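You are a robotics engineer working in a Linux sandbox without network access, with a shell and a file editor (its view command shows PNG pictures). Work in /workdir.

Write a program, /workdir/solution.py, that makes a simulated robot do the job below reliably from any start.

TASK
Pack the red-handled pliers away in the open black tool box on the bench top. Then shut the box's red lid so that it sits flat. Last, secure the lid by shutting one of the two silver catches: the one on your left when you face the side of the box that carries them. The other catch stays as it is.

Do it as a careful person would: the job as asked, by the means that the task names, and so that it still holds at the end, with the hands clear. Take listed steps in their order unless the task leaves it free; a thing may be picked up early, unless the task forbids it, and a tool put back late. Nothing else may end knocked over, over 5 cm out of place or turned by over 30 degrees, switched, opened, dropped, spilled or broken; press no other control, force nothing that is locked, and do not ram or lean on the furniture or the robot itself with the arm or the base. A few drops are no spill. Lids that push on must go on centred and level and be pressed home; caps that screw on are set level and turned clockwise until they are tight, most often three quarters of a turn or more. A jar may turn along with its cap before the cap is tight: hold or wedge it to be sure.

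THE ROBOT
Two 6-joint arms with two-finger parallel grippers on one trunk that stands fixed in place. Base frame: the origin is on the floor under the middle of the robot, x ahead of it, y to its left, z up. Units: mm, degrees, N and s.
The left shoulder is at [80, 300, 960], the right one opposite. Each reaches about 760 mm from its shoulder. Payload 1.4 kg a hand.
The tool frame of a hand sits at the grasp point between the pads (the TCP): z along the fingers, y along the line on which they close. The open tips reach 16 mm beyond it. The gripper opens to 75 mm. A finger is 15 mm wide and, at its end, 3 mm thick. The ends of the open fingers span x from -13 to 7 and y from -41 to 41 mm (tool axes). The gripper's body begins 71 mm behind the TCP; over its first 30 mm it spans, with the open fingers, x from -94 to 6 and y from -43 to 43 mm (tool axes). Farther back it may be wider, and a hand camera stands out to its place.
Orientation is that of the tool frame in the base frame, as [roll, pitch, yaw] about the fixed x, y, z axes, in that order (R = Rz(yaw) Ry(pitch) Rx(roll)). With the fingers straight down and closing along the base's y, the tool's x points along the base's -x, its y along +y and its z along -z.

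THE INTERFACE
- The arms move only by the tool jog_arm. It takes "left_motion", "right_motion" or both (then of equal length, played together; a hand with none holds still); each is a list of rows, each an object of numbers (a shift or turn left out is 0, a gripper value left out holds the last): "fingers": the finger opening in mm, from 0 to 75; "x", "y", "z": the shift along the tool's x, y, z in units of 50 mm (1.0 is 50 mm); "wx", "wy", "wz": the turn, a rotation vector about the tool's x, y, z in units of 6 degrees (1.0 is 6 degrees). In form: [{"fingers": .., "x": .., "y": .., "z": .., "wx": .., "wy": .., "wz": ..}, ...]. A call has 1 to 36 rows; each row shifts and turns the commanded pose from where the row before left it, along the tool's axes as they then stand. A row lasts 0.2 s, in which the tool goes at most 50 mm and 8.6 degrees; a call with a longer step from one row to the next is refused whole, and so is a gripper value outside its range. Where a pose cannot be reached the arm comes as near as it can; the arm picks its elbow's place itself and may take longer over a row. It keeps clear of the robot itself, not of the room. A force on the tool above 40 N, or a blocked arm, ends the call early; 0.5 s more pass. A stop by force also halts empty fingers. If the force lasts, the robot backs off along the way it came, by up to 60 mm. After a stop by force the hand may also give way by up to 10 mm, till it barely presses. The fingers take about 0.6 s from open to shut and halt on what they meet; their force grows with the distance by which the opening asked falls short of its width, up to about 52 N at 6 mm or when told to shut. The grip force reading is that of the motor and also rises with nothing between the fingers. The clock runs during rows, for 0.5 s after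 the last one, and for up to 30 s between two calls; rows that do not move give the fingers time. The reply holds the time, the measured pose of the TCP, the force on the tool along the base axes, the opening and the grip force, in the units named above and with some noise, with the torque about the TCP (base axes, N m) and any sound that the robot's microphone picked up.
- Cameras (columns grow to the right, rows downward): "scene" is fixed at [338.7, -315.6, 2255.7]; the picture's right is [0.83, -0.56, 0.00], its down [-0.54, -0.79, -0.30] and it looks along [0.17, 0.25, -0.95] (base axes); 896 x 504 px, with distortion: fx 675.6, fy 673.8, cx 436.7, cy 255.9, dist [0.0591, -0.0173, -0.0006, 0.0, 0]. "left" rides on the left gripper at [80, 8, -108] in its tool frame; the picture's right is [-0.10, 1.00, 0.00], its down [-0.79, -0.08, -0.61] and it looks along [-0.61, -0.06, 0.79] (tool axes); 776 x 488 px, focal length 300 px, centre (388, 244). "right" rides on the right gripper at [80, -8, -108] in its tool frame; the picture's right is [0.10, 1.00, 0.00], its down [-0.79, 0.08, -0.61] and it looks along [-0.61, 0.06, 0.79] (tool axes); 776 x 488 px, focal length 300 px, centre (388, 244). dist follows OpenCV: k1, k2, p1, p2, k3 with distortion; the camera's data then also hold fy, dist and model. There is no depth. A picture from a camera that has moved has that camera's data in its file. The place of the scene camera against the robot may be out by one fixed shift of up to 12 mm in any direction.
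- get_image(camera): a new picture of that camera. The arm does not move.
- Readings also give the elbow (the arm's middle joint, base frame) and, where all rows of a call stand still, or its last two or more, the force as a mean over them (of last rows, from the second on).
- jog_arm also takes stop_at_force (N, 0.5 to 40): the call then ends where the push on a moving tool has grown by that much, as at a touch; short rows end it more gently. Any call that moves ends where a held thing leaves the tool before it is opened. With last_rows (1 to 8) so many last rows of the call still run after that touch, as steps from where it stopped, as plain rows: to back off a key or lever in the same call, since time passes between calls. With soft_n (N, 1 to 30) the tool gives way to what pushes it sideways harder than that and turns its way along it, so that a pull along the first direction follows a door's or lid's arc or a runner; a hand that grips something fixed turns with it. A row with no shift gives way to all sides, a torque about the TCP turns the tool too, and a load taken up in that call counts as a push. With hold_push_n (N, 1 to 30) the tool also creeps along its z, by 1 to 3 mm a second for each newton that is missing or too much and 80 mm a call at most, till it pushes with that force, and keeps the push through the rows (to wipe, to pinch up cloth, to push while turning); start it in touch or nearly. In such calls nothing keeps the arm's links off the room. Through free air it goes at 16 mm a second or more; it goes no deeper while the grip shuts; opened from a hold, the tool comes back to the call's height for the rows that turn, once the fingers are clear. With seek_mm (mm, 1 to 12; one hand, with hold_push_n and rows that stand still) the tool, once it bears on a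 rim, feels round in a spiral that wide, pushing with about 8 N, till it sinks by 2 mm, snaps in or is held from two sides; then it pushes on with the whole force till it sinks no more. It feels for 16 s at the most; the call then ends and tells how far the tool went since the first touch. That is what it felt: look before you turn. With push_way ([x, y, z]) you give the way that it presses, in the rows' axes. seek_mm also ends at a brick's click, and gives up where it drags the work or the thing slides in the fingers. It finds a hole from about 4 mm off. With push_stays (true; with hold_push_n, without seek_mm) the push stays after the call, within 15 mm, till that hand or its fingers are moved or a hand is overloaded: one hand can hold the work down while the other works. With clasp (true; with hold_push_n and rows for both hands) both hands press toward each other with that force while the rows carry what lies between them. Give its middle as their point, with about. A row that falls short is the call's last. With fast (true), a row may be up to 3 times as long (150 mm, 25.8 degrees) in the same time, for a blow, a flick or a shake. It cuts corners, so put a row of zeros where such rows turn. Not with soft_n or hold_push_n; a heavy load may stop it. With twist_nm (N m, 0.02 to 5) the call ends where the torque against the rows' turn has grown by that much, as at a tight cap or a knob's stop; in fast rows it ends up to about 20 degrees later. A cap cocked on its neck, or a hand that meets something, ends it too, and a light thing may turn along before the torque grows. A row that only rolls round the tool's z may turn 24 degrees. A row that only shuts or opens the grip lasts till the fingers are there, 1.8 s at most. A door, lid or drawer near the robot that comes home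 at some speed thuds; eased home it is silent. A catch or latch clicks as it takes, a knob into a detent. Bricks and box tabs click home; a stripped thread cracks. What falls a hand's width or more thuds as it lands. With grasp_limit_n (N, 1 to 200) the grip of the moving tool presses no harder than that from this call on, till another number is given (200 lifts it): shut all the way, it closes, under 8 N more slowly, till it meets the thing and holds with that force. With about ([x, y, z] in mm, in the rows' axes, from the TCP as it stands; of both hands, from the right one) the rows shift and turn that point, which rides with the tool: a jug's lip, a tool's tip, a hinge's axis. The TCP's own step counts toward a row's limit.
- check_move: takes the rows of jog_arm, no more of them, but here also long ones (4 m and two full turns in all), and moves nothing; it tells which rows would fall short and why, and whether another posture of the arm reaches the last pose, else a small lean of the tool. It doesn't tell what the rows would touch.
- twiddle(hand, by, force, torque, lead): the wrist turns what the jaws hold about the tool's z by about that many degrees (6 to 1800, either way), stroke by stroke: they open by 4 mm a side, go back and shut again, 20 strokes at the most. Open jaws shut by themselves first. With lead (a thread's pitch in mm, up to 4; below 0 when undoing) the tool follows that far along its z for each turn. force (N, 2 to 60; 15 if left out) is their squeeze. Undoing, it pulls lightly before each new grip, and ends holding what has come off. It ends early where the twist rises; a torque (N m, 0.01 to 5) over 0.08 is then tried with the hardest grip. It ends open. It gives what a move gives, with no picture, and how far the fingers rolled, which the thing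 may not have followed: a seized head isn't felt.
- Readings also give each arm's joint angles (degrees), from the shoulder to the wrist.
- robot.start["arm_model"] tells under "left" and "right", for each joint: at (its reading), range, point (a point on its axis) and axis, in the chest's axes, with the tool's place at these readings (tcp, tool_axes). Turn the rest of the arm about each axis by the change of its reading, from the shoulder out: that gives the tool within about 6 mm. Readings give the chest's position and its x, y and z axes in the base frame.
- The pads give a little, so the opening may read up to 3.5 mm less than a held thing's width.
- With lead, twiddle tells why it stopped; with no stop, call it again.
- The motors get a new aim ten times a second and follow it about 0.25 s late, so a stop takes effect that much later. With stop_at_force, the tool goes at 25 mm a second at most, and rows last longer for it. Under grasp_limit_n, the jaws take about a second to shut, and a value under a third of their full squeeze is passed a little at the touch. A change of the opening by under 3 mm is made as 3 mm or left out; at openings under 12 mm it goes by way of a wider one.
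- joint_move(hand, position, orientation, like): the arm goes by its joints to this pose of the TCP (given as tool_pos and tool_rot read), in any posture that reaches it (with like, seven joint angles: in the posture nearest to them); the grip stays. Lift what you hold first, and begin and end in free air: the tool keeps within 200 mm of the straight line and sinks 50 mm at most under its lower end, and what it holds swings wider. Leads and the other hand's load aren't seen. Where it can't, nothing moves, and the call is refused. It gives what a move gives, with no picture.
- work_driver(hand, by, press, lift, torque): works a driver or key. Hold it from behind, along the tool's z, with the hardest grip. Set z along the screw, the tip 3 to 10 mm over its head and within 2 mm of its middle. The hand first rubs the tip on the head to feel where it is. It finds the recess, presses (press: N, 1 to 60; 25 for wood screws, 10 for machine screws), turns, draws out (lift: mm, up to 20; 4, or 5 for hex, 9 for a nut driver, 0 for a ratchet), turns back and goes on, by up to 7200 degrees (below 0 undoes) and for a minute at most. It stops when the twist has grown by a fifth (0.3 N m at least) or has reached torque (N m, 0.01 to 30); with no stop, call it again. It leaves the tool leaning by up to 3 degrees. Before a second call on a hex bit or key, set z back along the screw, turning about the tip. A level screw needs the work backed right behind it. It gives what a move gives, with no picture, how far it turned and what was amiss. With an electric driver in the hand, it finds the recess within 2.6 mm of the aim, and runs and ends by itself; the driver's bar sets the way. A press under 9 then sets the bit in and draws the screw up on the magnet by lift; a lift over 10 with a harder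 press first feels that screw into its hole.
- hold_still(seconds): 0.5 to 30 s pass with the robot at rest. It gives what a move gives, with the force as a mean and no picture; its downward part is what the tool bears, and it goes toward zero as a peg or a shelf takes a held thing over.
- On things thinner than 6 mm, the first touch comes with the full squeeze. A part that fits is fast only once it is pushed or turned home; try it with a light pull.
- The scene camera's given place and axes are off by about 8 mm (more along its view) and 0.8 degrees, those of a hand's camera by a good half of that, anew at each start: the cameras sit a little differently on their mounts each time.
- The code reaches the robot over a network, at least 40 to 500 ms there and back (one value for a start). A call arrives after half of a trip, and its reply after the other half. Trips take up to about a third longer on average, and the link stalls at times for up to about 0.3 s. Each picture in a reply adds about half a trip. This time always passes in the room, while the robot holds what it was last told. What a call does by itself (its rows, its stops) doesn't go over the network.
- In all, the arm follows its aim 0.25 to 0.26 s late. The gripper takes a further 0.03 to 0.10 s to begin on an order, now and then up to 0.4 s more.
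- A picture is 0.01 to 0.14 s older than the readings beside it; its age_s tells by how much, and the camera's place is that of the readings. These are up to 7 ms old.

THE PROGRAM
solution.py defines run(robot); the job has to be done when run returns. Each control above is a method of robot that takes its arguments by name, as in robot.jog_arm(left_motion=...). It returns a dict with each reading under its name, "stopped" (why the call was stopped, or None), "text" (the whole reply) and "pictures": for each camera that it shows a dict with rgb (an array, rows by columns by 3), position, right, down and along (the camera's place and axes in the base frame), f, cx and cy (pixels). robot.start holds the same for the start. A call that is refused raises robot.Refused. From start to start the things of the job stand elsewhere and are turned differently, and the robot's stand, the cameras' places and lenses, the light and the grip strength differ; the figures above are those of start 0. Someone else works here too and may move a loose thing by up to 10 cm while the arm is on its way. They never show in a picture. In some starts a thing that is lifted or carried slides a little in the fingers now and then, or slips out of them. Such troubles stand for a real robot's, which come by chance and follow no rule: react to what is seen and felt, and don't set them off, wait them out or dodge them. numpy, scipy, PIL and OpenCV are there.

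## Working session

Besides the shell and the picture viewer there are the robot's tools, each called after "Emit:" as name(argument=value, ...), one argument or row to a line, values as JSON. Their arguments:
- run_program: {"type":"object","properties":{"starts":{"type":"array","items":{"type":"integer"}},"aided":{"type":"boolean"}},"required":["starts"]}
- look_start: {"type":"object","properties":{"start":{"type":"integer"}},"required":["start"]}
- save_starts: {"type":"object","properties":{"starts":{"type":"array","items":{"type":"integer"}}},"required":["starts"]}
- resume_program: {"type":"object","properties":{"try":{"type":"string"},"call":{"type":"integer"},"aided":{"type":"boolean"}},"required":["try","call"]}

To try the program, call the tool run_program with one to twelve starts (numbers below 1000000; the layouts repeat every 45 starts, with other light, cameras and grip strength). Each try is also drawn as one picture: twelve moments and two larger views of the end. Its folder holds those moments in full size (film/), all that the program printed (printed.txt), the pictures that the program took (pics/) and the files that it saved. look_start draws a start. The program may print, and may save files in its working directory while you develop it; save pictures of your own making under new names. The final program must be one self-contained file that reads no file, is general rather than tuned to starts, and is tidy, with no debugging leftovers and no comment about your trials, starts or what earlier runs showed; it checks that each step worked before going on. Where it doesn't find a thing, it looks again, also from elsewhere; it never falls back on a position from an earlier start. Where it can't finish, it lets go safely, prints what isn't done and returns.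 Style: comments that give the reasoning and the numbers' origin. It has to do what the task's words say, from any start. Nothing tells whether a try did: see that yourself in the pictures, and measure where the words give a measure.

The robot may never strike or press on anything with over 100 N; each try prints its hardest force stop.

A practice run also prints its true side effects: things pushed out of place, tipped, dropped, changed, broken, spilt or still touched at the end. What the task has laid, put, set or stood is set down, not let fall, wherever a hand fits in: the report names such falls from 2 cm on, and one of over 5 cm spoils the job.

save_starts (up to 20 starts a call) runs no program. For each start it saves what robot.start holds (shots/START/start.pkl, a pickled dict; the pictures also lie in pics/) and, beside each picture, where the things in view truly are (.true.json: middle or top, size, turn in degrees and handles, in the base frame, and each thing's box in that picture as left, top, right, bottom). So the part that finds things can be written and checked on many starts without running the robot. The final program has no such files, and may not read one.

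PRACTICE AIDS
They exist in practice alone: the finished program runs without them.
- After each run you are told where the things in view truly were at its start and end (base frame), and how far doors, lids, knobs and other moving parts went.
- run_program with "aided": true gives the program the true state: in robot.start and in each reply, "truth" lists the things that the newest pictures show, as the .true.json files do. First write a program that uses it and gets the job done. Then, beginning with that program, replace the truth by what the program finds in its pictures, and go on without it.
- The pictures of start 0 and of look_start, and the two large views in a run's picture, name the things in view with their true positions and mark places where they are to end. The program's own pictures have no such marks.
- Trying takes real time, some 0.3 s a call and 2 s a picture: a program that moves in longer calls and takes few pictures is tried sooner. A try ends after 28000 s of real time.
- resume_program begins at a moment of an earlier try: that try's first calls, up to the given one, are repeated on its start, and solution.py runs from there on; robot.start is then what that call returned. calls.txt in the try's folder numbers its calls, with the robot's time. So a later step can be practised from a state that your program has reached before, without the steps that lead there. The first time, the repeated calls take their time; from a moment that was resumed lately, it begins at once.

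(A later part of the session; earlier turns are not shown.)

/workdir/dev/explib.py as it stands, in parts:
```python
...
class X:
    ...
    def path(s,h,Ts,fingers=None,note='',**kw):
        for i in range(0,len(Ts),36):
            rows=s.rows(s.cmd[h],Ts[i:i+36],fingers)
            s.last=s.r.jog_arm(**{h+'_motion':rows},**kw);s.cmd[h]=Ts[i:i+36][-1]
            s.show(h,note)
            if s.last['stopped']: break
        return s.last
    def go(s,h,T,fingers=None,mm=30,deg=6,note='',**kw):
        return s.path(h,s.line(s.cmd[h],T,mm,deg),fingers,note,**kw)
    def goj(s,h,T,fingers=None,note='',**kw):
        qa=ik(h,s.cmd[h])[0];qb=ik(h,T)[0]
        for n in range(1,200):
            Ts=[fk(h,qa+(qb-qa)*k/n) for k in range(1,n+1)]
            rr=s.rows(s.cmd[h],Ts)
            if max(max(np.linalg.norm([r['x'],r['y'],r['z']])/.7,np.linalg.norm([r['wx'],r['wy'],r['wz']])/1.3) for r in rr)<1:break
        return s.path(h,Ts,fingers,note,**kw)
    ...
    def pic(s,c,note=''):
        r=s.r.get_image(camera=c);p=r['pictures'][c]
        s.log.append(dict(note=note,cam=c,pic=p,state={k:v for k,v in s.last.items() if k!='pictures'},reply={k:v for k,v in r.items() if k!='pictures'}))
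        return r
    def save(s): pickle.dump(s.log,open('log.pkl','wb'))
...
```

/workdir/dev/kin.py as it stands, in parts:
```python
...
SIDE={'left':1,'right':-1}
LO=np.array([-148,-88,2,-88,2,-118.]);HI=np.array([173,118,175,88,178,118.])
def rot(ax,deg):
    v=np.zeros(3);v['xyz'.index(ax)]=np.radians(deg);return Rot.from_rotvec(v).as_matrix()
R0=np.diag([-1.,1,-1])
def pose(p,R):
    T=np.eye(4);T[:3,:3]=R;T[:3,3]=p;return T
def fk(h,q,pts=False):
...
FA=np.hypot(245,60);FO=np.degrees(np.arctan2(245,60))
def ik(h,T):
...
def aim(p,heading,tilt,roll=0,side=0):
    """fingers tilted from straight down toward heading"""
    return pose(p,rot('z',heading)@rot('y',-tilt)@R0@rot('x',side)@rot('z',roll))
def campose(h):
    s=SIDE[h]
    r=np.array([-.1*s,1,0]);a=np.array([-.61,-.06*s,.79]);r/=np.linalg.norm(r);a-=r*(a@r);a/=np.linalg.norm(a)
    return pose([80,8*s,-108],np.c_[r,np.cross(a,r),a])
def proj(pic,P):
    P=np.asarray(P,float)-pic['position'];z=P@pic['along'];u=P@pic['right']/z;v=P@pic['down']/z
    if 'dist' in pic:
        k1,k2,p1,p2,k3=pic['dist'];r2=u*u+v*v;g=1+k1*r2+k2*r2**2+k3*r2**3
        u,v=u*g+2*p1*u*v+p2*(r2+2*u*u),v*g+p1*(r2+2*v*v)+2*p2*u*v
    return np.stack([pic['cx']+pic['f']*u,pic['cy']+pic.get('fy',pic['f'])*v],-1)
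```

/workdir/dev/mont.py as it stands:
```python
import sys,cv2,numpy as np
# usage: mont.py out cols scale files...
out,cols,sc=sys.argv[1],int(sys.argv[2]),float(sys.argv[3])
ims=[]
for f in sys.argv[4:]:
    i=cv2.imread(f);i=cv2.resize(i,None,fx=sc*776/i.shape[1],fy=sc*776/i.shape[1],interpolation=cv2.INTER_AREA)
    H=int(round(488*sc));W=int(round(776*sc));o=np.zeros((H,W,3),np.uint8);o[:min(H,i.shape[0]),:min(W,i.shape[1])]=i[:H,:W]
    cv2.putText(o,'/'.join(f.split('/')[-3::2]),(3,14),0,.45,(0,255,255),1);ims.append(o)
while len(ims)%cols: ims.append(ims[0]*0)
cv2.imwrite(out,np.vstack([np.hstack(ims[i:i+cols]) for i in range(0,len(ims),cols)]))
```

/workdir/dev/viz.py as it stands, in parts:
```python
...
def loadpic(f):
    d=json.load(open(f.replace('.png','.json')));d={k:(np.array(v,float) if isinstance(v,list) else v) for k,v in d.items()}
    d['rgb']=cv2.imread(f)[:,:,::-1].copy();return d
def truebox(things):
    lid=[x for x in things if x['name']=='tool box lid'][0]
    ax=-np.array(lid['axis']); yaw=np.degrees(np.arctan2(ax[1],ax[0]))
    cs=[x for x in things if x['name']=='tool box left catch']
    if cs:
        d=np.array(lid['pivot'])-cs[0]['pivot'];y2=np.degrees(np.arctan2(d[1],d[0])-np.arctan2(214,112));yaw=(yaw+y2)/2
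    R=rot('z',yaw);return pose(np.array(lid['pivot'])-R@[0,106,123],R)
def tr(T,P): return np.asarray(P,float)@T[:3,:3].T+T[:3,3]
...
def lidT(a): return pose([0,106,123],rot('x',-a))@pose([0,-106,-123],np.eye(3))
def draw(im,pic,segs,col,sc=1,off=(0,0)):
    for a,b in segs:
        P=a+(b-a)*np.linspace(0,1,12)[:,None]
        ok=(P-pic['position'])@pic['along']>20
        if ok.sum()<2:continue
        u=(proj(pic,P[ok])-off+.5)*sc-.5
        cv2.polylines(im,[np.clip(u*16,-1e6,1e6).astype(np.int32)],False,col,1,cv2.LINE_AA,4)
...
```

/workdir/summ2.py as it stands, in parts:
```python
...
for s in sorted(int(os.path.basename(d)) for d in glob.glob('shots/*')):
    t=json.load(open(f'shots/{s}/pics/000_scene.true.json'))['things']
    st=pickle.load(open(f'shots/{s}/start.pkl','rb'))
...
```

View /workdir/pics/a.png

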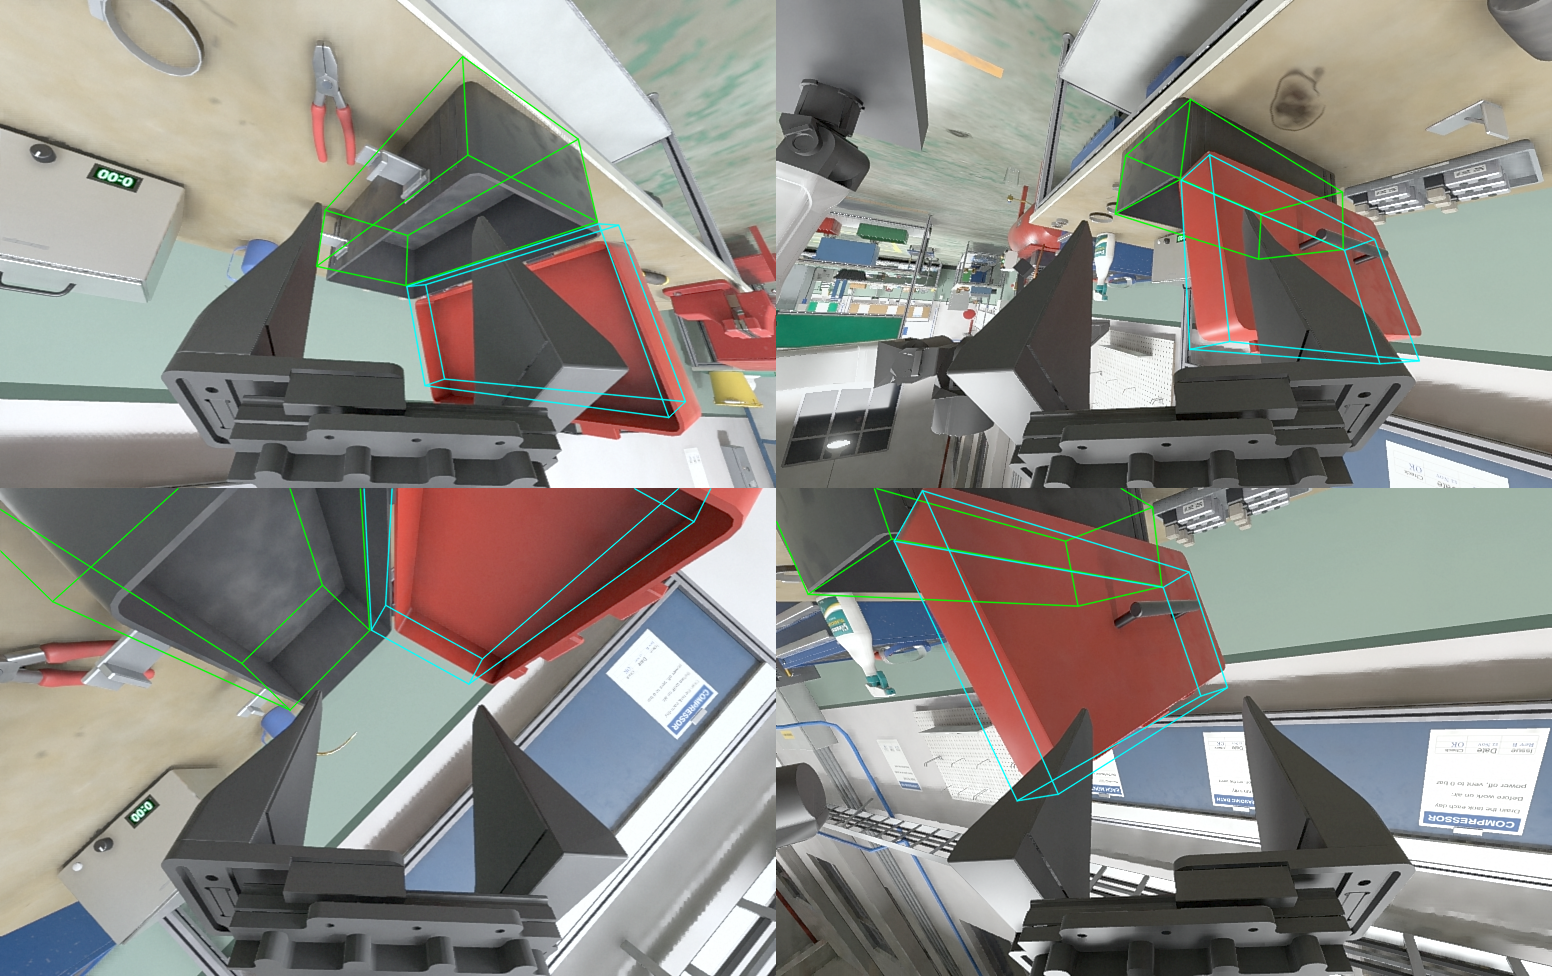

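```bash
cd /workdir; cat > dev/coll.py <<'E'
def rots(ax,deg):
    deg=np.asarray(deg,float);c,s=np.cos(np.radians(deg)),np.sin(np.radians(deg))
    i='xyz'.index(ax);j,k=(i+1)%3,(i+2)%3
    R=np.zeros(deg.shape+(3,3));R[...,i,i]=1;R[...,j,j]=R[...,k,k]=c;R[...,j,k]=-s;R[...,k,j]=s
    return R
def vik(h,P,R):
    s=-SIDE[h];base=np.array([60,300*SIDE[h],960.])
    W=P-R@[44,0,166.3];w=W-base
    a=np.degrees(np.arctan2(w[:,1],w[:,0]));A=rots('z',a)
    M=A.transpose(0,2,1)@R
    p=np.degrees(np.arctan2(-M[:,0,2],-M[:,2,2]));B=rots('y',p)@R0
    N=B.transpose(0,2,1)@M
    q5=np.degrees(np.arctan2(-N[:,1,2],N[:,2,2]));q6=np.degrees(np.arctan2(-N[:,0,1],N[:,0,0]))
    jx=np.hypot(w[:,0],w[:,1])-20-74*B[:,0,2];jz=w[:,2]-74*B[:,2,2]
    d=np.hypot(jx,jz);slack=264+FA-d
    b=np.arccos(np.clip((d*d-264**2-FA**2)/(2*264*FA),-1,1))
    q2=np.degrees(np.arctan2(jx,jz)-np.arctan2(FA*np.sin(b),264+FA*np.cos(b)));q3=np.degrees(b)+90-FO
    q=np.stack([s*a,q2,q3,(p-q2-q3)%360-180,90+s*q5,s*q6],1)
    B=A@B;j4=W-74*B[:,:,2];F=A@rots('y',q2+q3-90)
    return q,slack,W,B,j4,F
def handballs(h,w):
    b=[]
    for s in(-1,1):
        for z,x0,x1,t in[(13,-5,5,3),(0,-10,4,5),(-15,-22,3,8),(-30,-40,1,12),(-45,-60,-2,18),(-60,-78,-6,24)]:
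            for x in np.linspace(x0,x1,max(2,int((x1-x0)/18)+1)): b.append([x,s*(w/2+t/2),z,max(t/2,3)])
    for x in(-82,-57,-32,-6):
        for y in(-36,-12,12,36): b.append([x,y,-80,12])
    b+=[[-44,0,z,31] for z in(-110,-135,-160,-180)]+[[-82,0,-100,16]]
    b+=[[86,8*SIDE[h],-116,18]]+[[x,6*SIDE[h],-115,6] for x in(0,20,40,60)]
    return np.array(b,float)
def balls(h,P,R,w):
    q,slack,W,B,j4,F=vik(h,P,R);hb=handballs(h,w)
    C=[P[:,None]+np.einsum('nij,kj->nki',R,hb[:,:3])];r=[hb[:,3]]
    wb=np.array([[-60,0,0,34],[-80,0,0,34],[0,0,-74,42],[-40,0,-45,28]],float)
    C.append(W[:,None]+np.einsum('nij,kj->nki',B,wb[:,:3]));r.append(wb[:,3])
    fb=np.array([[-x,0,0,34] for x in(40,80,120,160,200,240)],float)
    C.append(j4[:,None]+np.einsum('nij,kj->nki',F,fb[:,:3]));r.append(fb[:,3])
    return np.concatenate(C,1),np.concatenate(r),q,slack
def sdbox(p,lo,hi):
    d=np.maximum(np.array(lo,float)-p,p-np.array(hi,float))
    return np.linalg.norm(np.maximum(d,0),axis=-1)+np.minimum(d.max(-1),0)
def boxdist(Bx,C,lid=105,catches=True):
    p=tr(np.linalg.inv(Bx),C)
    d=np.maximum(sdbox(p,[-200,-104,-50],[200,104,123]),-sdbox(p,[-196,-100,-100],[196,100,400]))
    l=tr(np.linalg.inv(lidT(lid)),p)
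    d=np.minimum(d,sdbox(l,[-200,-104,123],[200,104,180]))
    d=np.minimum(d,sdbox(l,[-80,-8,180],[80,8,220]))
    if catches:
        a=p.copy();a[...,0]=np.abs(a[...,0]);d=np.minimum(d,sdbox(a,[92,-178,72],[132,-104,92]))
    return d
def layouts():
    out={}
    for s in sorted(int(os.path.basename(d)) for d in glob.glob('shots/*')):
        t=json.load(open(f'shots/{s}/pics/000_scene.true.json'))['things'];pl=[x for x in t if x['name']=='pliers'][0]
        out[s]=(truebox(t),np.array(pl['centre']),pl['yaw'])
    return out
def cem(f,mu,sd,n=600,it=14,rng=np.random.default_rng(0)):
    mu=np.array(mu,float);X=mu+np.array(sd)*rng.uniform(-1,1,(n*8,len(mu)));v=f(X)
    for i in range(it):
        k=np.argsort(-v)[:30];E=X[k];ev=v[k]
        X=E[rng.integers(0,30,n)]+np.array(sd)*.2*.75**i*rng.normal(size=(n,len(mu)));v=f(X)
        X=np.r_[X,E];v=np.r_[v,ev]
    return X[v.argmax()],v.max()
E
cat > dev/t4.py <<'E'
for f in 'kin viz coll'.split(): exec(open(f'dev/{f}.py').read())
for s,(Bx,pc,py) in layouts().items():
    out=f'{s} {Bx[:2,3]} {np.degrees(np.arctan2(Bx[1,0],Bx[0,0])):.0f} '
    for h in SIDE:
        def f(X):
            P=tr(Bx,np.c_[X[:,:2],np.full(len(X),22)])
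            R=rots('z',X[:,2])@rots('x',X[:,3])@rots('y',-X[:,4])@R0
            C,r,q,sl=balls(h,P,R,50)
            d=(boxdist(Bx,C)-r).min(1);fl=(C[:,:,2]-r-863)[:,np.r_[-25:0]].min(1)
            ax=rots('z',X[:,2])[:,:,0]
            e=np.minimum(boxdist(Bx,P+85*ax),boxdist(Bx,P-85*ax))-15
            ins=-sdbox(X[:,:2],[-196,-100],[196,100])
            return np.min([d,fl,sl*2,e,ins,2*(q-LO).min(1),2*(HI-q).min(1),45-np.abs(X[:,3])],0)
        x,v=cem(f,[-80,0,0,0,15],[100,90,150,45,45])
        out+=f'| {h} {v:.0f} {x} '
    print(out)
E
python3 dev/t4.py
```

```text
0 [677.4 -30.7] 4 | left 14 [-50.5 -20.4 -32.   13.7  49.1] | right 23 [-21.2   6.3 -24.2  21.7  42.6] 
1 [708.4 163.1] 2 | left 28 [-16.9   4.5 -17.9  16.4  43.3] | right -0 [-155.8  -99.8  -87.7   43.3  -43.6] 
2 [691.9 -43.5] 10 | left 1 [-154.5  -50.1    0.4  -33.    23. ] | right 23 [-22.6   5.5 -19.4  22.1  42.6] 
3 [668.5 122.2] -12 | left 35 [ -8.1   5.5 -27.6   9.4  40. ] | right -0 [-89.2  -4.4  -3.3  26.   42.1] 
4 [660. -19.] 0 | left 20 [-20.5  -8.9  23.6 -25.1  43.6] | right 25 [-21.8  -1.1  18.6   6.7  43.4] 
5 [676.   58.3] -18 | left 29 [-14.1   6.3 -36.8  15.9  42.6] | right 10 [-83.2  68.9  82.4 -34.9  51.4] 
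6 [720.1  81.6] -6 | left 21 [-26.3   2.9 -29.8  22.5  46.3] | right 1 [-141.7   16.4    9.9   32.1   34.5] 
7 [716.9  65.4] -9 | left 21 [-26.6   2.5 -33.4  22.5  46.3] | right 1 [-143.2   20.2    0.7   33.9   29.8] 
8 [696.5 152. ] 1 | left 30 [-15.2   2.8 -18.3  13.2  42.4] | right 1 [-194.8  -98.9   46.2   -1.    49.2] 
9 [667.6  70.9] 7 | left 28 [-21.3  -6.3 -16.2   8.7  43.1] | right 14 [-27.4   8.2 -18.1  31.   45.5] 
10 [710. 127.] 0 | left 25 [-22.8  -2.5 -23.8  14.2  44.4] | right -1 [-189.8  -23.5  160.7  -45.1  -38.5] 
11 [685.  46.] 0 | left 23 [-32.5 -14.3 -28.9   8.   45.1] | right 12 [-27.3   9.  -23.2  32.8  46.1] 
12 [684. 144.] 1 | left 31 [ -9.8  -5.8  20.6 -14.5  40.4] | right -1 [-189.3  -98.3  158.6  -44.7  -43.4] 
13 [651.9 187. ] -2 | left 43 [ -1.5   0.2 -14.6   1.6  36.4] | right -0 [-195.3  -96.8  -17.4   44.8   49.8] 
14 [723.2  64. ] 2 | left 17 [-28.4  -5.1  31.1 -28.3  44.6] | right -0 [-88.3  -1.7  10.3  26.3  43.1] 
15 [710.  -2.] 0 | left 13 [-27.3  -9.2  23.5 -32.3  45.8] | right 11 [-73.3  73.   90.  -31.9  50. ] 
16 [675.2 -14.1] -26 | left 23 [-21.4   6.6 -47.7  21.8  45.1] | right 16 [-44.4  17.3   4.6  12.5  46.8] 
17 [694.2 159.9] -17 | left 32 [-11.4   4.5 -35.2  12.9  41.5] | right 1 [-194.9  -98.9   27.     3.2   50.6] 
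18 [680.7  65.9] -31 | left 29 [-15.2   6.2 -50.   16.3  42.7] | right -1 [-118.7   -1.4   51.2  -15.1   45.4] 
19 [682.2 130.5] 22 | left 23 [ -47.8   -2.4 -128.8   19.8  -13.8] | right -1 [-88.   10.9  34.3  26.5  46.8] 
20 [690.9 -35.8] 18 | left -1 [-96.8 -20.6  16.3 -22.6  44.7] | right 24 [-21.1  -4.6  39.8 -19.9  44.8] 
21 [680.1  99.1] 21 | left 19 [ -47.4   -5.9 -127.7   23.5  -13.6] | right 10 [-56.   22.1  59.6 -16.5  50.7] 
22 [707.  193.9] 18 | left 26 [-23.3  -6.5  -6.6  10.   43.7] | right -0 [-194.4  -99.2  122.5  -43.3   50.5] 
23 [678.8 -34.8] -4 | left 16 [-28.   -6.8  24.3 -29.2  44.8] | right 22 [-12.8  12.3 -10.3  23.1  43. ] 
24 [684.4 -37.7] 5 | left 11 [-90.  -73.  -85.4  24.5  50.1] | right 23 [-22.6   5.9 -24.4  22.2  42.7] 
25 [701.1  95.7] 20 | left 15 [-42.1 -12.8 -11.3  17.1  47.3] | right 1 [-77.3  22.   67.1 -23.9  44. ] 
26 [682.3   4.5] -17 | left 22 [-28.6  -5.9 -42.8  15.1  45.5] | right 14 [-38.5   1.6   8.2   8.8  47.8] 
27 [685.1 169.1] -8 | left 34 [ -8.8   4.5 -24.6  10.6  40.4] | right 1 [-194.8  -98.9   37.     0.4   52.4] 
28 [713.5  10.1] 14 | left 8 [-103.   -70.2  -71.3   19.8   50.3] | right 13 [-27.9   8.9 -10.9  31.8  45.7] 
29 [705.9  46.9] -31 | left 23 [-22.1   6.7 -52.4  22.3  45.5] | right 0 [-194.1  -87.4  152.9   -8.8  -44.1] 
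```

```bash
cd /workdir
cat > dev/t5.py <<'E'
for f in 'kin viz coll'.split(): exec(open(f'dev/{f}.py').read())
ims=[]
def rect(p,T,sc=3):
    u,v=np.meshgrid(np.arange(-130*sc,130*sc)/sc,-np.arange(-60*sc,60*sc)/sc)
    px=proj(p,tr(T,np.stack([u,v,0*u],-1))).astype(np.float32)
    im=cv2.remap(p['rgb'][:,:,::-1],px[...,0],px[...,1],cv2.INTER_CUBIC)
    for x in range(-120,121,20):
        for y in range(-40,41,20): cv2.circle(im,((x+130)*sc,(60-y)*sc),1 if x or y else 3,(255,0,0),-1)
    return im
L=layouts()
for s in [7,12,16,2]:
    Bx,pc,py=L[s];ims.append(rect(loadpic(f'shots/{s}/pics/000_scene.png'),pose(pc,rot('z',py))))
Bx,pc,py=L[0]
for f in ['029','031']: ims.append(rect(loadpic(f'runs/003_start0/pics/{f}_right.png'),pose(pc,rot('z',py))))
cv2.imwrite('pics/a.png',np.vstack([np.hstack(ims[i:i+2]) for i in(0,2,4)]))
E
python3 dev/t5.py
```

```text
(no output)
```

View /workdir/pics/a.png

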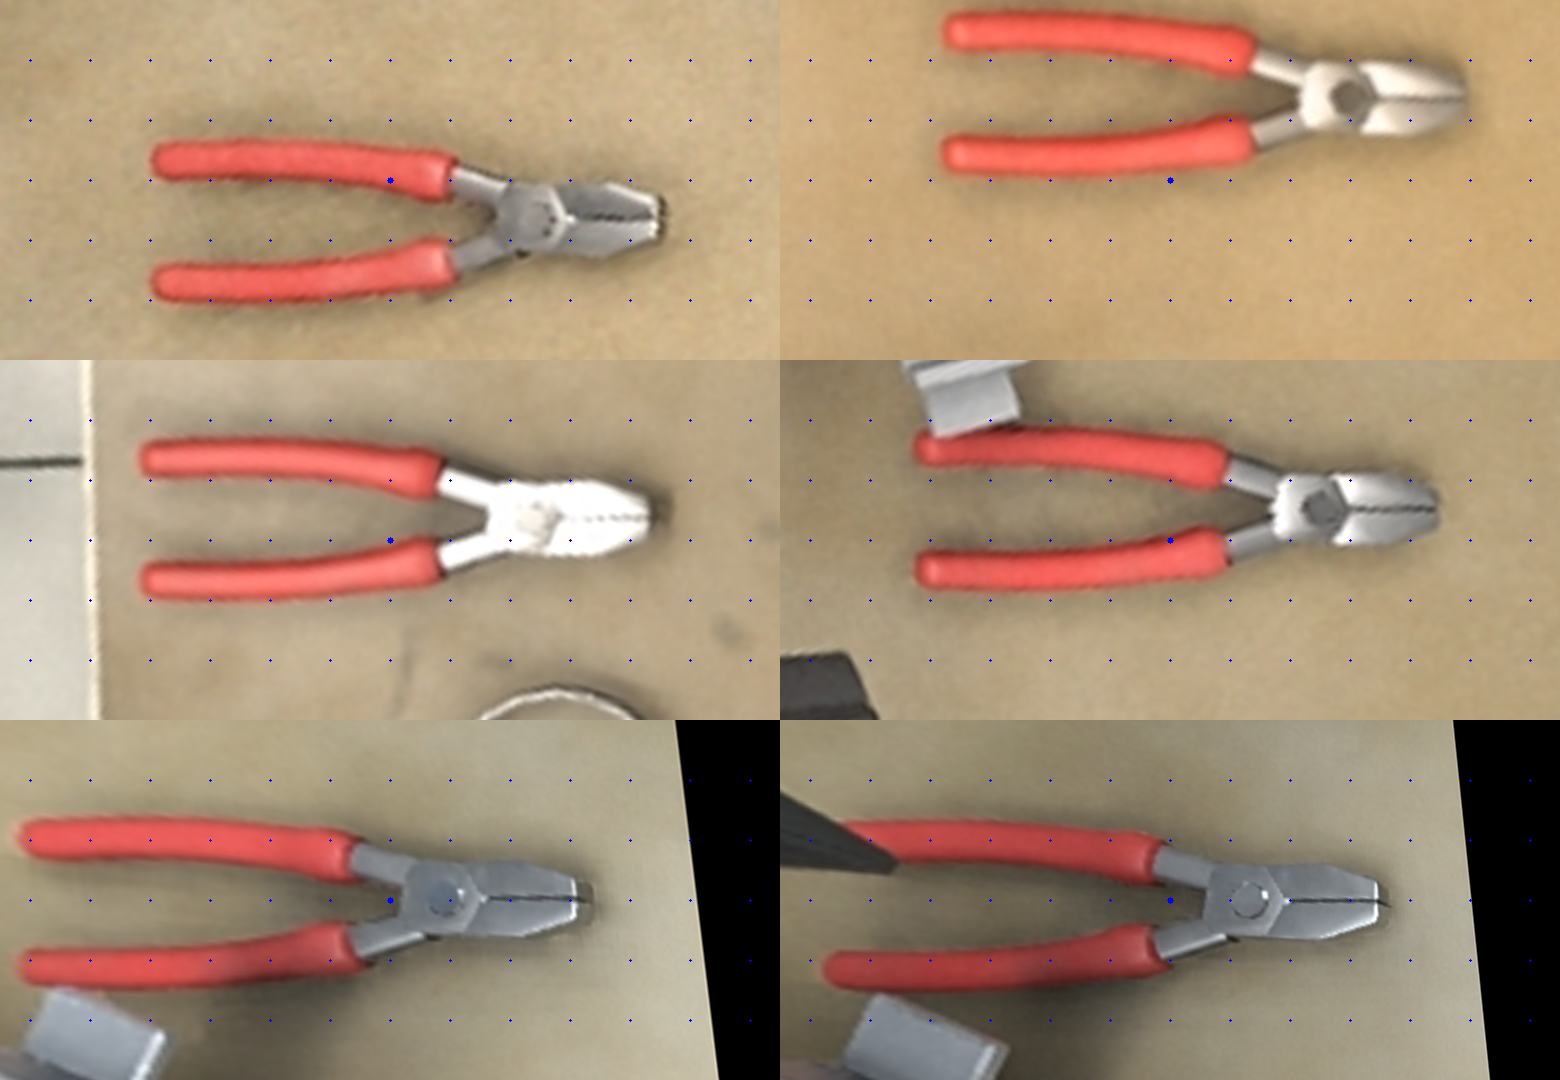

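```bash
cd /workdir; cat > dev/t6.py <<'E'
for f in 'kin viz coll'.split(): exec(open(f'dev/{f}.py').read())
h='right'
for s,(Bx,pc,py) in layouts().items():
    out=f'{s} {pc[:2]} {py} '
    for bmax,umin,umax,w in[(5,-70,5,75),(5,40,65,60),(15,-70,65,70)]:
      best=(-999,)
      for flip in(0,180):
        def f(X):
            R=rots('z',py+flip+X[:,3])@rots('x',X[:,1])@rots('y',-X[:,2])@R0
            P=pc+X[:,:1]*rot('z',py)[:,0];P[:,2]=860+16*np.abs(R[:,2,2])+7*np.abs(R[:,2,0])+20*np.abs(R[:,2,1])
            C,r,q,sl=balls(h,P,R,w)
            d=(boxdist(Bx,C)-r).min(1);fl=(C[:,:,2]-r-860)[:,-32:].min(1)
            return np.min([d,fl,sl*2,2*(q-LO).min(1),2*(HI-q).min(1),5*(bmax-np.abs(X[:,1]))+20,5*(bmax-np.abs(X[:,3]))+20,20+2*(X[:,0]-umin),20+2*(umax-X[:,0])],0)
        x,v=cem(f,[(umin+umax)/2,0,10,0],[(umax-umin)/2,bmax,50,bmax],n=200,it=10)
        if v>best[0]:best=(v,flip,x)
      out+='| %.0f %d %s '%best
    print(out)
E
python3 dev/t6.py
```

```text
0 [ 610. -237.] -150.0 | 10 180 [-74.    6.9  40.7  -4.1] | 17 180 [66.3 -3.5 46.4  5.2] | 26 180 [ 61.9 -13.7  44.4  13.7] 
1 [684. -76.] 1.0 | 14 0 [ 2.7  6.2 47.5  4.8] | -4 0 [35.6  3.2 54.1  4.7] | 23 0 [-31.4  14.5  42.9  14.5] 
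2 [ 691. -287.] -6.0 | 17 0 [ 6.4  5.3 41.3  5.3] | 13 0 [36.7  5.7 47.9 -3.1] | 27 0 [15.5 13.1 42.8 -8.3] 
3 [ 578. -325.] 29.0 | 45 0 [-37.   -0.   24.4   0. ] | 45 0 [52.5  0.  32.6  0. ] | 80 0 [-39.9  -2.9  20.4  -2.7] 
4 [ 736. -249.] 96.0 | -184 180 [-63.1   9.2  59.9   8.4] | -208 0 [ 62.4 -10.9  53.5  -6.4] | -15 180 [-78.6  21.9  59.2  21.9] 
5 [ 605. -219.] 60.0 | 45 0 [-18.8   0.   33.8   0. ] | 36 0 [48.  -1.8 38.9 -1.3] | 70 0 [-44.2  -4.9  25.   -4.7] 
6 [ 634. -146.] -62.0 | -2 0 [-0.4  9.1 48.3  6.8] | 4 0 [58.1  8.1 51.1  8. ] | 23 0 [62.8 13.  44.4 14.3] 
7 [ 759. -294.] 150.0 | -1 180 [15.2  6.6 53.1  4.6] | 20 180 [65.2  5.  45.3  4.7] | 27 180 [61.2 13.4 42.7 10.2] 
8 [ 748. -181.] -82.0 | -122 180 [-52.6  -5.8  89.8 -10.3] | -246 180 [ 56.8 -10.2 -27.6   8.7] | -28 180 [-21.4 -24.5  67.  -24.6] 
9 [ 591. -258.] -106.0 | 41 0 [ -5.3  -0.2 -32.8   0.9] | 42 0 [ 51.    0.7 -32.2  -0.7] | 63 180 [22.3 -6.3 28.  -6.3] 
10 [ 708. -305.] -65.0 | 4 180 [-52.9  -6.5 -49.5   8.2] | -15 180 [ 57.4  -7.9 -56.5   6.2] | 25 0 [-67.4  13.8  43.5  13.9] 
11 [ 594. -200.] -58.0 | 20 0 [ 3.7  4.9 24.4  4.9] | 22 0 [55.   4.5 44.4  4.5] | 37 0 [ 7.9 11.6 16.4 11.4] 
12 [ 640. -130.] -17.0 | 35 0 [-2.8  2.1 38.6  1.9] | 22 0 [41.3  4.2 44.4  4.5] | 45 0 [-1.4  9.7 35.3  9.2] 
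13 [ 660. -186.] -150.0 | 35 180 [-2.5 -0.7 39.1 -1.3] | 45 180 [52.5 -0.  31.3 -0. ] | 60 180 [45.  -6.8 29.8 -2.2] 
14 [ 585. -245.] -61.0 | 44 0 [-18.5   0.1  35.2   0.1] | 38 0 [50.2  1.2 37.6  1.3] | 65 0 [-9.6  6.  26.8  5.4] 
15 [ 670. -211.] -120.0 | 11 0 [  9.6   6.  -36.9   6.9] | 31 180 [57.2 -2.9 41.2 -2.8] | 34 0 [ 57.7  10.8 -34.8  12.1] 
16 [ 578. -380.] -1.0 | 45 0 [-50.2  -0.   26.2  -0. ] | 45 0 [52.5  0.  31.7 -0. ] | 81 0 [-38.7  -2.8  19.8   1.3] 
17 [ 745. -241.] 46.0 | 17 0 [-71.   -5.5  46.6  -4.8] | -24 0 [38.4 -5.2 62.2 -7.8] | 31 0 [-64.6 -12.7  42.4 -12.7] 
18 [ 685. -256.] -80.0 | -76 0 [17.4  7.9 70.4  9. ] | -45 0 [59.7  4.9 69.6 11. ] | 15 180 [ 65.5 -16.  -44.8  16. ] 
19 [ 759. -187.] 122.0 | -65 180 [-38.    8.1  77.9  10.4] | -64 180 [67.8  5.5 76.8  9.3] | -4 180 [75.8 19.8 55.  19.6] 
20 [ 660. -310.] 19.0 | 33 0 [-63.5   2.2  39.7   2.2] | 21 0 [41.2  3.1 44.5 -2.4] | 42 0 [-57.7  10.7  36.5 -10.6] 
21 [ 693. -345.] -146.0 | 22 180 [ 2.5 -4.3 44.8 -3.8] | 36 180 [56.8 -1.7 38.8 -1.6] | 49 180 [50.6 -9.1 34.6 -9. ] 
22 [ 670. -185.] -127.0 | 25 180 [ 0.9 -3.9 43.4 -3.9] | 38 180 [56.1 -1.4 38.1 -1.4] | 52 180 [48.5 -8.6 33.6 -8.7] 
23 [ 746. -262.] 169.0 | 7 180 [11.3  6.  50.1  4.1] | 28 180 [58.8  3.4 42.   3.4] | 32 180 [58.5 10.9 40.5  5.8] 
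24 [ 737. -442.] 87.0 | -97 180 [-19.5   6.9  89.7   7.7] | -207 180 [47.9 10.3 49.8  7.8] | -17 180 [-42.1  22.3  60.6  22.4] 
25 [ 584. -216.] 120.0 | 39 180 [-16.7   1.1  37.3   1.1] | 40 180 [49.8  1.1 34.8  1.1] | 62 180 [-20.4   6.5  28.1   6.4] 
26 [ 640. -294.] 38.0 | 45 0 [-55.5  -0.   28.1   0. ] | 30 0 [45.6 -3.  41.5 -2.7] | 67 0 [-45.9  -5.4  26.4  -3.5] 
27 [ 684. -181.] -75.0 | -114 0 [16.5  8.7 58.3  8.2] | -64 0 [56.9  5.6 77.  10.3] | 8 180 [ 68.7 -17.2 -48.1  17.3] 
28 [ 624. -259.] 47.0 | 45 0 [-50.    0.   33.9  -0. ] | 9 0 [35.2 -6.9 50.2  6.6] | 60 0 [-49.7  -6.5  29.4   6.8] 
29 [ 671. -328.] 69.0 | 8 180 [ -9.9   7.3 -48.1  -7.4] | 7 180 [ 49.3   6.7 -48.2  -7.6] | 32 0 [-59.8 -12.5  41.8 -12.6] 
```

```bash
cd /workdir
cat > dev/vis.py <<'E'
from scipy import ndimage
def prism(hx,hy,z0,z1,r,step=10):
    ang=np.radians(np.concatenate([90*k+np.linspace(0,90,5) for k in range(4)]))
    cen=np.repeat([[1,1],[-1,1],[-1,-1],[1,-1]],5,0)*[hx-r,hy-r]
    ring=np.c_[cen+r*np.c_[np.cos(ang),np.sin(ang)],np.zeros(20)]
    up=np.array([0,0,1.]);out=[]
    side=np.cross(np.roll(ring,-1,0)-ring,up);side/=np.linalg.norm(side,axis=1)[:,None]
    for i,a in enumerate(ring):
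        b=ring[(i+1)%20]
        for p,q,n2 in[(a+z0*up,b+z0*up,-up),(a+z1*up,b+z1*up,up),(a+z0*up,a+z1*up,side[i-1])]:
            L=np.linalg.norm(q-p);n=int(round(L/step))
            out+=[[p+(q-p)*(k+.5)/n,(q-p)/L,side[i],n2] for k in range(n)]
    return np.array(out)
GEO=dict(hx=200,hy=104,r=12,lz0=123,lz1=178,lx=200,ly=104)
def hidden(eye,P,lo,hi):
    d=P-eye;d=np.where(np.abs(d)<1e-9,1e-9,d)
    a,b=(np.array(lo)-eye)/d,(np.array(hi)-eye)/d
    return np.maximum(np.minimum(a,b).max(1),0)<np.minimum(np.maximum(a,b).min(1),1)
def outline(eye,lid,g=GEO):
    parts=[(prism(g['hx'],g['hy'],0,123,g['r']),np.eye(4),[-198,-102,2],[198,102,121]),(prism(g['lx'],g['ly'],g['lz0'],g['lz1'],g['r']),lidT(lid),[-198,-102,125],[198,102,176])]
    out=[]
    for k,(E,T,_,_) in enumerate(parts):
        E=E@T[:3,:3].T;E[:,0]+=T[:3,3]
        v=eye-E[:,0];E=E[(E[:,2]*v).sum(1)*(E[:,3]*v).sum(1)<0]
        _,U,lo,hi=parts[1-k];U=np.linalg.inv(U)
        E=E[~hidden(tr(U,eye),tr(U,E[:,0]),lo,hi)]
        out.append(np.c_[E[:,0],E[:,1],E[:,2]+E[:,3],np.full(len(E),k)])
    return np.vstack(out)
def maps(pic):
    c=cv2.GaussianBlur(pic['rgb'].astype(np.float32),(0,0),.7);r,g,b=c[...,0],c[...,1],c[...,2]
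    red=np.clip(((r-g)/(r+g+15)-.12)/.3,0,1)
    dark=-np.log(r+15)
    return np.stack([dark,red])
def sample(M,k,px):
    return ndimage.map_coordinates(M,[np.broadcast_to(k,px.shape[:-1]),px[...,1],px[...,0]],order=1,mode='nearest')
def handmask(h,w,shape=(488,776)):
    C=campose(h);cam=dict(position=C[:3,3],right=C[:3,0],down=C[:3,1],along=C[:3,2],f=300,cx=388,cy=244)
    m=np.zeros(shape,np.uint8)
    for s in(-1,1):
        P=[[x,s*(w/2+y),z] for xs,ys,z in[((-7,7),(-2,4),17),((-90,10),(-2,30),-58),((-90,10),(-2,30),-75)] for x in xs for y in ys]
        cv2.fillConvexPoly(m,cv2.convexHull(proj(cam,P).astype(np.int32)),1)
    P=[[x,y,z] for x in(-94,10) for y in(-55,55) for z in(-62,-110)]
    cv2.fillConvexPoly(m,cv2.convexHull(proj(cam,P).astype(np.int32)),1)
    return cv2.dilate(m,np.ones((17,17),np.uint8))>0
def edges(pic,Bx,lid,mask,g=GEO):
    E=outline(tr(np.linalg.inv(Bx),pic['position']),lid,g)
    P=tr(Bx,E[:,:3]);E=E[(P-pic['position'])@pic['along']>40];P=tr(Bx,E[:,:3])
    u=proj(pic,P);t=proj(pic,P+E[:,3:6]@Bx[:3,:3].T)-u;o=proj(pic,P+E[:,6:9]@Bx[:3,:3].T)-u
    n=np.c_[t[:,1],-t[:,0]];n/=np.linalg.norm(n,axis=1)[:,None]+1e-9;n*=np.sign((n*o).sum(1))[:,None]
    H,W=mask.shape;ok=(u[:,0]>3)&(u[:,0]<W-4)&(u[:,1]>3)&(u[:,1]<H-4)
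    ok[ok]=~mask[u[ok,1].astype(int),u[ok,0].astype(int)]
    return E[ok,:3],u[ok],n[ok],E[ok,9]
def steps(M,u,n,k,span):
    s=np.arange(-span-1,span+1.1,.5)
    v=sample(M,k[:,None],u[:,None]+s[:,None]*n[:,None]);d=v[:,:-4]-v[:,4:];s=s[2:-2]
    i=np.clip((d*(1-.4*(s/span)**2)).argmax(1),1,len(s)-2);r=np.arange(len(i))
    a,b,c=d[r,i-1],d[r,i],d[r,i+1]
    return s[i]+.5*np.clip((c-a)/(2*np.maximum(2*b-a-c,1e-6)),-1,1),b
def turnabout(pic,d,c):
    p=dict(pic);R=Rot.from_rotvec(d[3:6],degrees=True).as_matrix()
    p['position']=c+d[:3]+R@(pic['position']-c)
    for k in('right','down','along'):p[k]=R@pic[k]
    return p
def fitcam(pic,Bx,lid,mask,c,sig=(15,15,15,4,4,4),wide=6,g=GEO):
    M=maps(pic);d=np.zeros(6);sig=np.array(sig,float)
    if wide:
        P,u,n,k=edges(pic,Bx,lid,mask,g);P=tr(Bx,P)
        Ms=np.stack([cv2.GaussianBlur(m,(0,0),2.5) for m in M])
        J=np.stack([proj(turnabout(pic,e,c),P)-u for e in np.eye(6)*.1],-1)*10
        def f(X):
            U=u+np.einsum('pij,nj->npi',J,X)
            v=np.clip(sample(Ms,k,U-4*n)-sample(Ms,k,U+4*n),-.3,.6)*np.where(k,1.5,1)
            return v.sum(1)-.5*((X/sig)**2).sum(1)
        d,_=cem(f,d,sig*1.8,n=400,it=8)
    for span in[12,8,6,4,3,3,2]:
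        p=turnabout(pic,d,c);P,u,n,k=edges(p,Bx,lid,mask,g);P=tr(Bx,P)
        off,st=steps(M,u,n,k,span);ok=st>.15
        J=np.stack([((proj(turnabout(pic,d+e,c),P)-u)*n).sum(1) for e in np.eye(6)*.1],-1)*10
        dd=np.zeros(6)
        for it in range(6):
            w=ok/(1+((off-J@dd)/(span/3))**2)**2/4
            A=J.T@(J*w[:,None])+np.diag(sig**-2.);dd=np.linalg.solve(A,J.T@(w*off)-d/sig**2)
        d=d+dd
    good=ok&(np.abs(off)<1.5)
    return d,dict(n=len(ok),good=good.mean(),sd=np.sqrt(np.diag(np.linalg.inv(A))),u=u,nn=n,off=off,ok=good,k=k,P=P,A=A)
E
cat > dev/t7.py <<'E'
for f in 'kin viz coll vis'.split(): exec(open(f'dev/{f}.py').read())
B=truebox(json.load(open('shots/0/pics/000_scene.true.json'))['things'])
ims=[]
for f in ['003_start0/pics/029_right','003_start0/pics/011_left','004_start0/pics/023_right','004_start0/pics/018_left']:
    p=loadpic('runs/'+f+'.png');im=(255*(p['rgb'][:,:,::-1]/255.)**.7).astype(np.uint8).copy()
    h=f.split('_')[-1];m=handmask(h,75)
    T=pose(p['position'],np.c_[p['right'],p['down'],p['along']])@np.linalg.inv(campose(h))
    d,info=fitcam(p,B,105,m,T[:3,3]);print(d,info['n'],info['good'],info['sd'])
    im[m]//=2
    for u,ok in zip(info['u'],info['ok']): cv2.circle(im,(u*16).astype(int),24,(0,255,0) if ok else (255,0,255),-1,cv2.LINE_AA,4)
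    ims.append(im)
cv2.imwrite('pics/a.png',np.vstack([np.hstack(ims[:2]),np.hstack(ims[2:])]))
E
time python3 dev/t7.py
```

```text
[-2.8 -6.9 -4.2 -1.8  1.9 -1.4] 168 0.8571428571428571 [1.3 1.5 3.2 0.5 0.2 0.2]
[-5.2  5.3 10.7  2.1 -3.5 -0.9] 169 0.8875739644970414 [1.5 2.2 2.5 0.3 0.3 0.2]
[  0.2  -6.5 -16.7  -1.1   1.5  -2.8] 165 0.7454545454545455 [1.6 1.4 1.4 0.3 0.2 0.2]
[-9.4  3.8 17.7  2.2 -3.3  0.7] 174 0.8620689655172413 [1.5 2.  1.6 0.3 0.2 0.3]
real	0m1.429s
user	0m1.374s
sys	0m0.156s
```

View /workdir/pics/a.png

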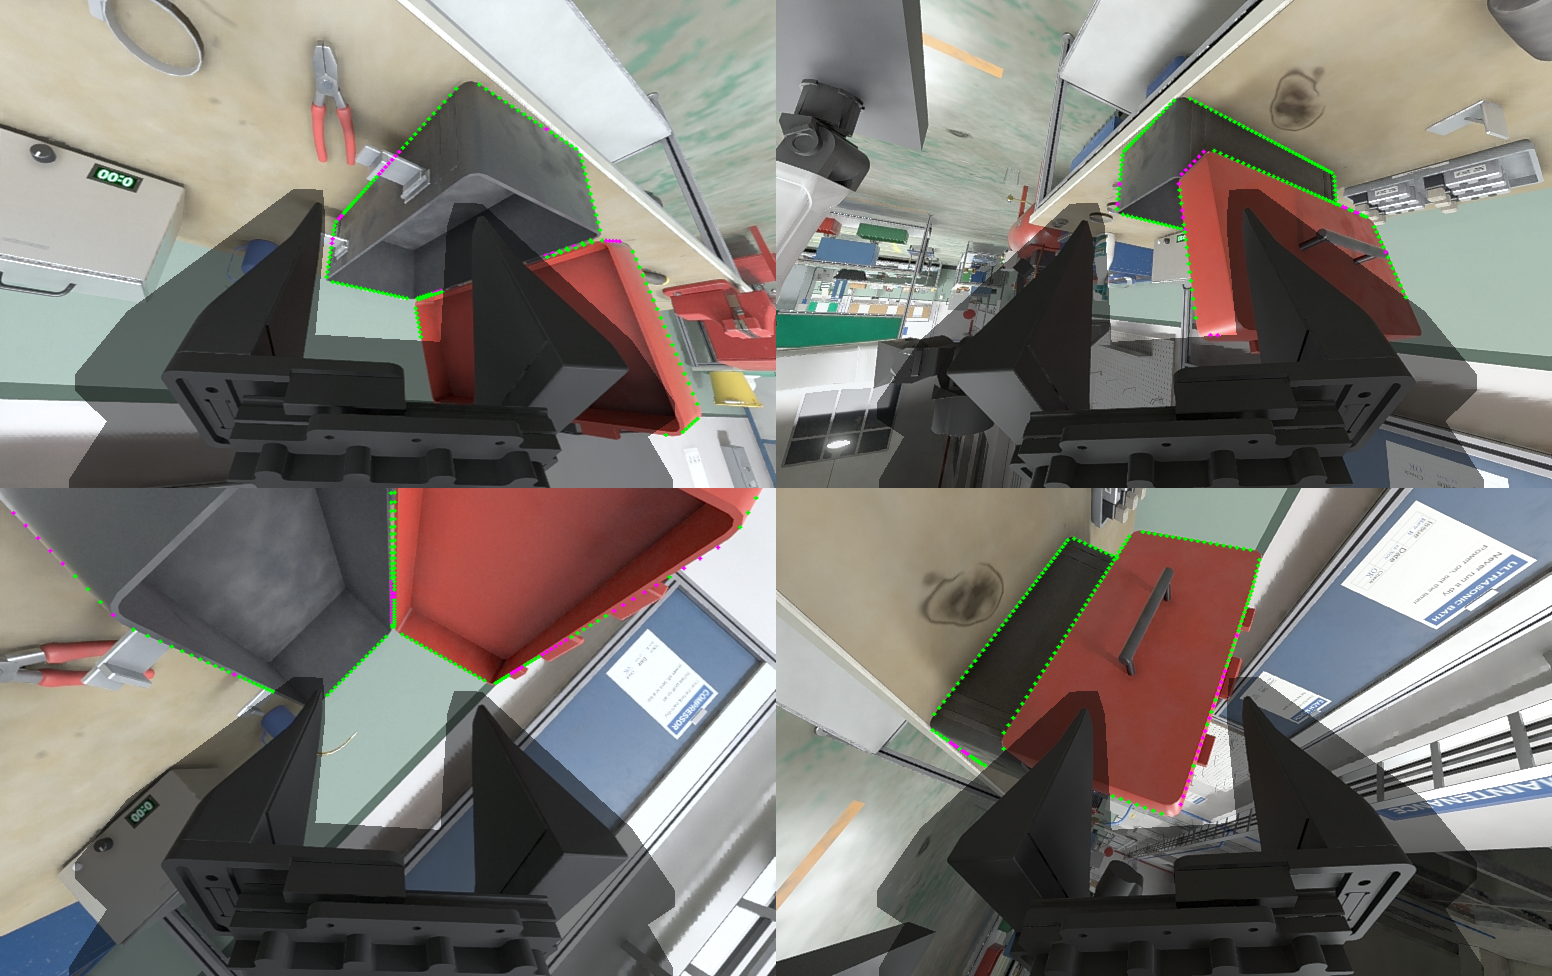

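```bash
cd /workdir; cat > dev/e3.py <<'E'
def vfk(h,Q):
    Ts=np.array([fk(h,q) for q in Q]);return Ts[:,:3,3],Ts[:,:3,:3]
def run(robot):
    x=X(robot);Bx=truebox(robot.start['truth']);rng=np.random.default_rng(1)
    x.log.append(dict(note='box',Bx=Bx))
    for h in SIDE:
        x.go(h,aim([280,330*SIDE[h],980],0,10),note='up')
    x.pic('scene')
    for h in SIDE:
        n=0
        def safe(qa,qb):
            P,R=vfk(h,qa+(qb-qa)*np.linspace(0,1,12)[:,None]);C,r,q,sl=balls(h,P,R,75)
            return min((boxdist(Bx,C)-r).min(),(sdbox(C,[470,-2000,0],[2000,2000,900])-r).min(),(C[...,1]*SIDE[h]-r+150).min(),(C[...,2]-r-820).min(),(P[:,0]-250).min())>45
        while n<16:
            q=rng.uniform([-50,-10,30,-50,20,-100],[50,70,130,80,160,100]);T=fk(h,q);C=T@campose(h)
            cam=dict(position=C[:3,3],right=C[:3,0],down=C[:3,1],along=C[:3,2],f=300,cx=388,cy=244)
            c=tr(Bx,[0,40,130])
            if (c-C[:3,3])@C[:3,2]<150: continue
            u=proj(cam,c)
            if not(150<u[0]<630 and 60<u[1]<200): continue
            if not safe(ik(h,x.cmd[h])[0],q):continue
            x.goj(h,T);x.r.hold_still(seconds=.5);x.go(h,T);x.pic(h,'view');n+=1
        home=aim([280,330*SIDE[h],1000],0,10)
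        mid=fk(h,[0,-20,100,30,90,0])
        if not safe(ik(h,x.cmd[h])[0],ik(h,home)[0]): x.goj(h,mid)
        x.goj(h,home)
    x.save()
E
cat dev/kin.py dev/viz.py dev/coll.py dev/explib.py dev/e3.py > solution.py; python3 - <<'E'
import pickle
l=pickle.load(open('/workdir/runs/004_start0/log.pkl','rb'));print(type(l[0]['truth']), str(l[0]['truth'])[:200], str([e for e in l if 'reply' in e][0]['reply'])[:300])
E
```

```text
<class 'list'> [{'name': 'pliers', 'centre': [610.0, -237.0, 868.0], 'size': [173.0, 40.0, 16.0], 'yaw': -150.0, 'tilt': 1, 'foot_top_z': [858.0, 877.0], 'handles': [[649.0, -223.0, 867.0]]}, {'name': 'tool box', 't {'stopped': None, 'text': 'taken', 'taken': '', 'truth': [{'name': 'pliers', 'centre': [610.0, -237.0, 868.0], 'size': [173.0, 40.0, 16.0], 'yaw': -150.0, 'tilt': 1, 'foot_top_z': [858.0, 877.0], 'handles': [[649.0, -223.0, 867.0]]}, {'name': 'tool box', 'top': [677.0, -31.0, 863.0], 'size': [380.0,
```

Emit:
run_program(
  starts=[4,11,5],
  aided=true,
)

```text
start 4: the simulator could not run this start; take another

start 11: the simulator could not run this start; take another

start 5: the simulator could not run this start; take another
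```

```bash
cd /workdir; ls runs; ls -la runs/*start4 runs/*start11 2>/dev/null | head -30; cat > dev/fake.py <<'E'
import pickle,json,time
class Fake:
    def __init__(s,n):
        s.start=pickle.load(open(f'/workdir/shots/{n}/start.pkl','rb'));s.start['truth']=json.load(open(f'/workdir/shots/{n}/pics/000_scene.true.json'))['things'];s.n=0;s.t=time.time()
    def __getattr__(s,k):
        def f(**kw):
            s.n+=1;return s.start
        return f
E
timeout 100 python3 -c "
exec(open('solution.py').read());exec(open('dev/fake.py').read())
X.show=lambda *a:None;X.save=lambda s:None
X.pic=lambda s,c,n='':print(c,round(time.time()-s.r.t,1),end='; ',flush=True)
run(Fake(4))"
```

```text
003_start0
004_start0
005_start11
005_start4
005_start5
runs/005_start11:
total 32
drwxr-xr-x 4 agent agent  4096 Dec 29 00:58 .
drwxr-xr-x 7 agent agent  4096 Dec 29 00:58 ..
drwxr-xr-x 2 agent agent  4096 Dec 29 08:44 .link
drwxr-xr-x 2 agent agent  4096 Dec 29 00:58 pics
-rw-r--r-- 1 agent agent   244 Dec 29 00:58 printed.txt
-rw-r--r-- 1 agent agent 11744 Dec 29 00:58 solution.py

runs/005_start4:
total 32
drwxr-xr-x 4 agent agent  4096 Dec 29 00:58 .
drwxr-xr-x 7 agent agent  4096 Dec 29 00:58 ..
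drwxr-xr-x 2 agent agent  4096 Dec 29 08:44 .link
drwxr-xr-x 2 agent agent  4096 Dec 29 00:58 pics
-rw-r--r-- 1 agent agent   238 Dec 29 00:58 printed.txt
-rw-r--r-- 1 agent agent 11744 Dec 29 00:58 solution.py
scene 0.0; 
```

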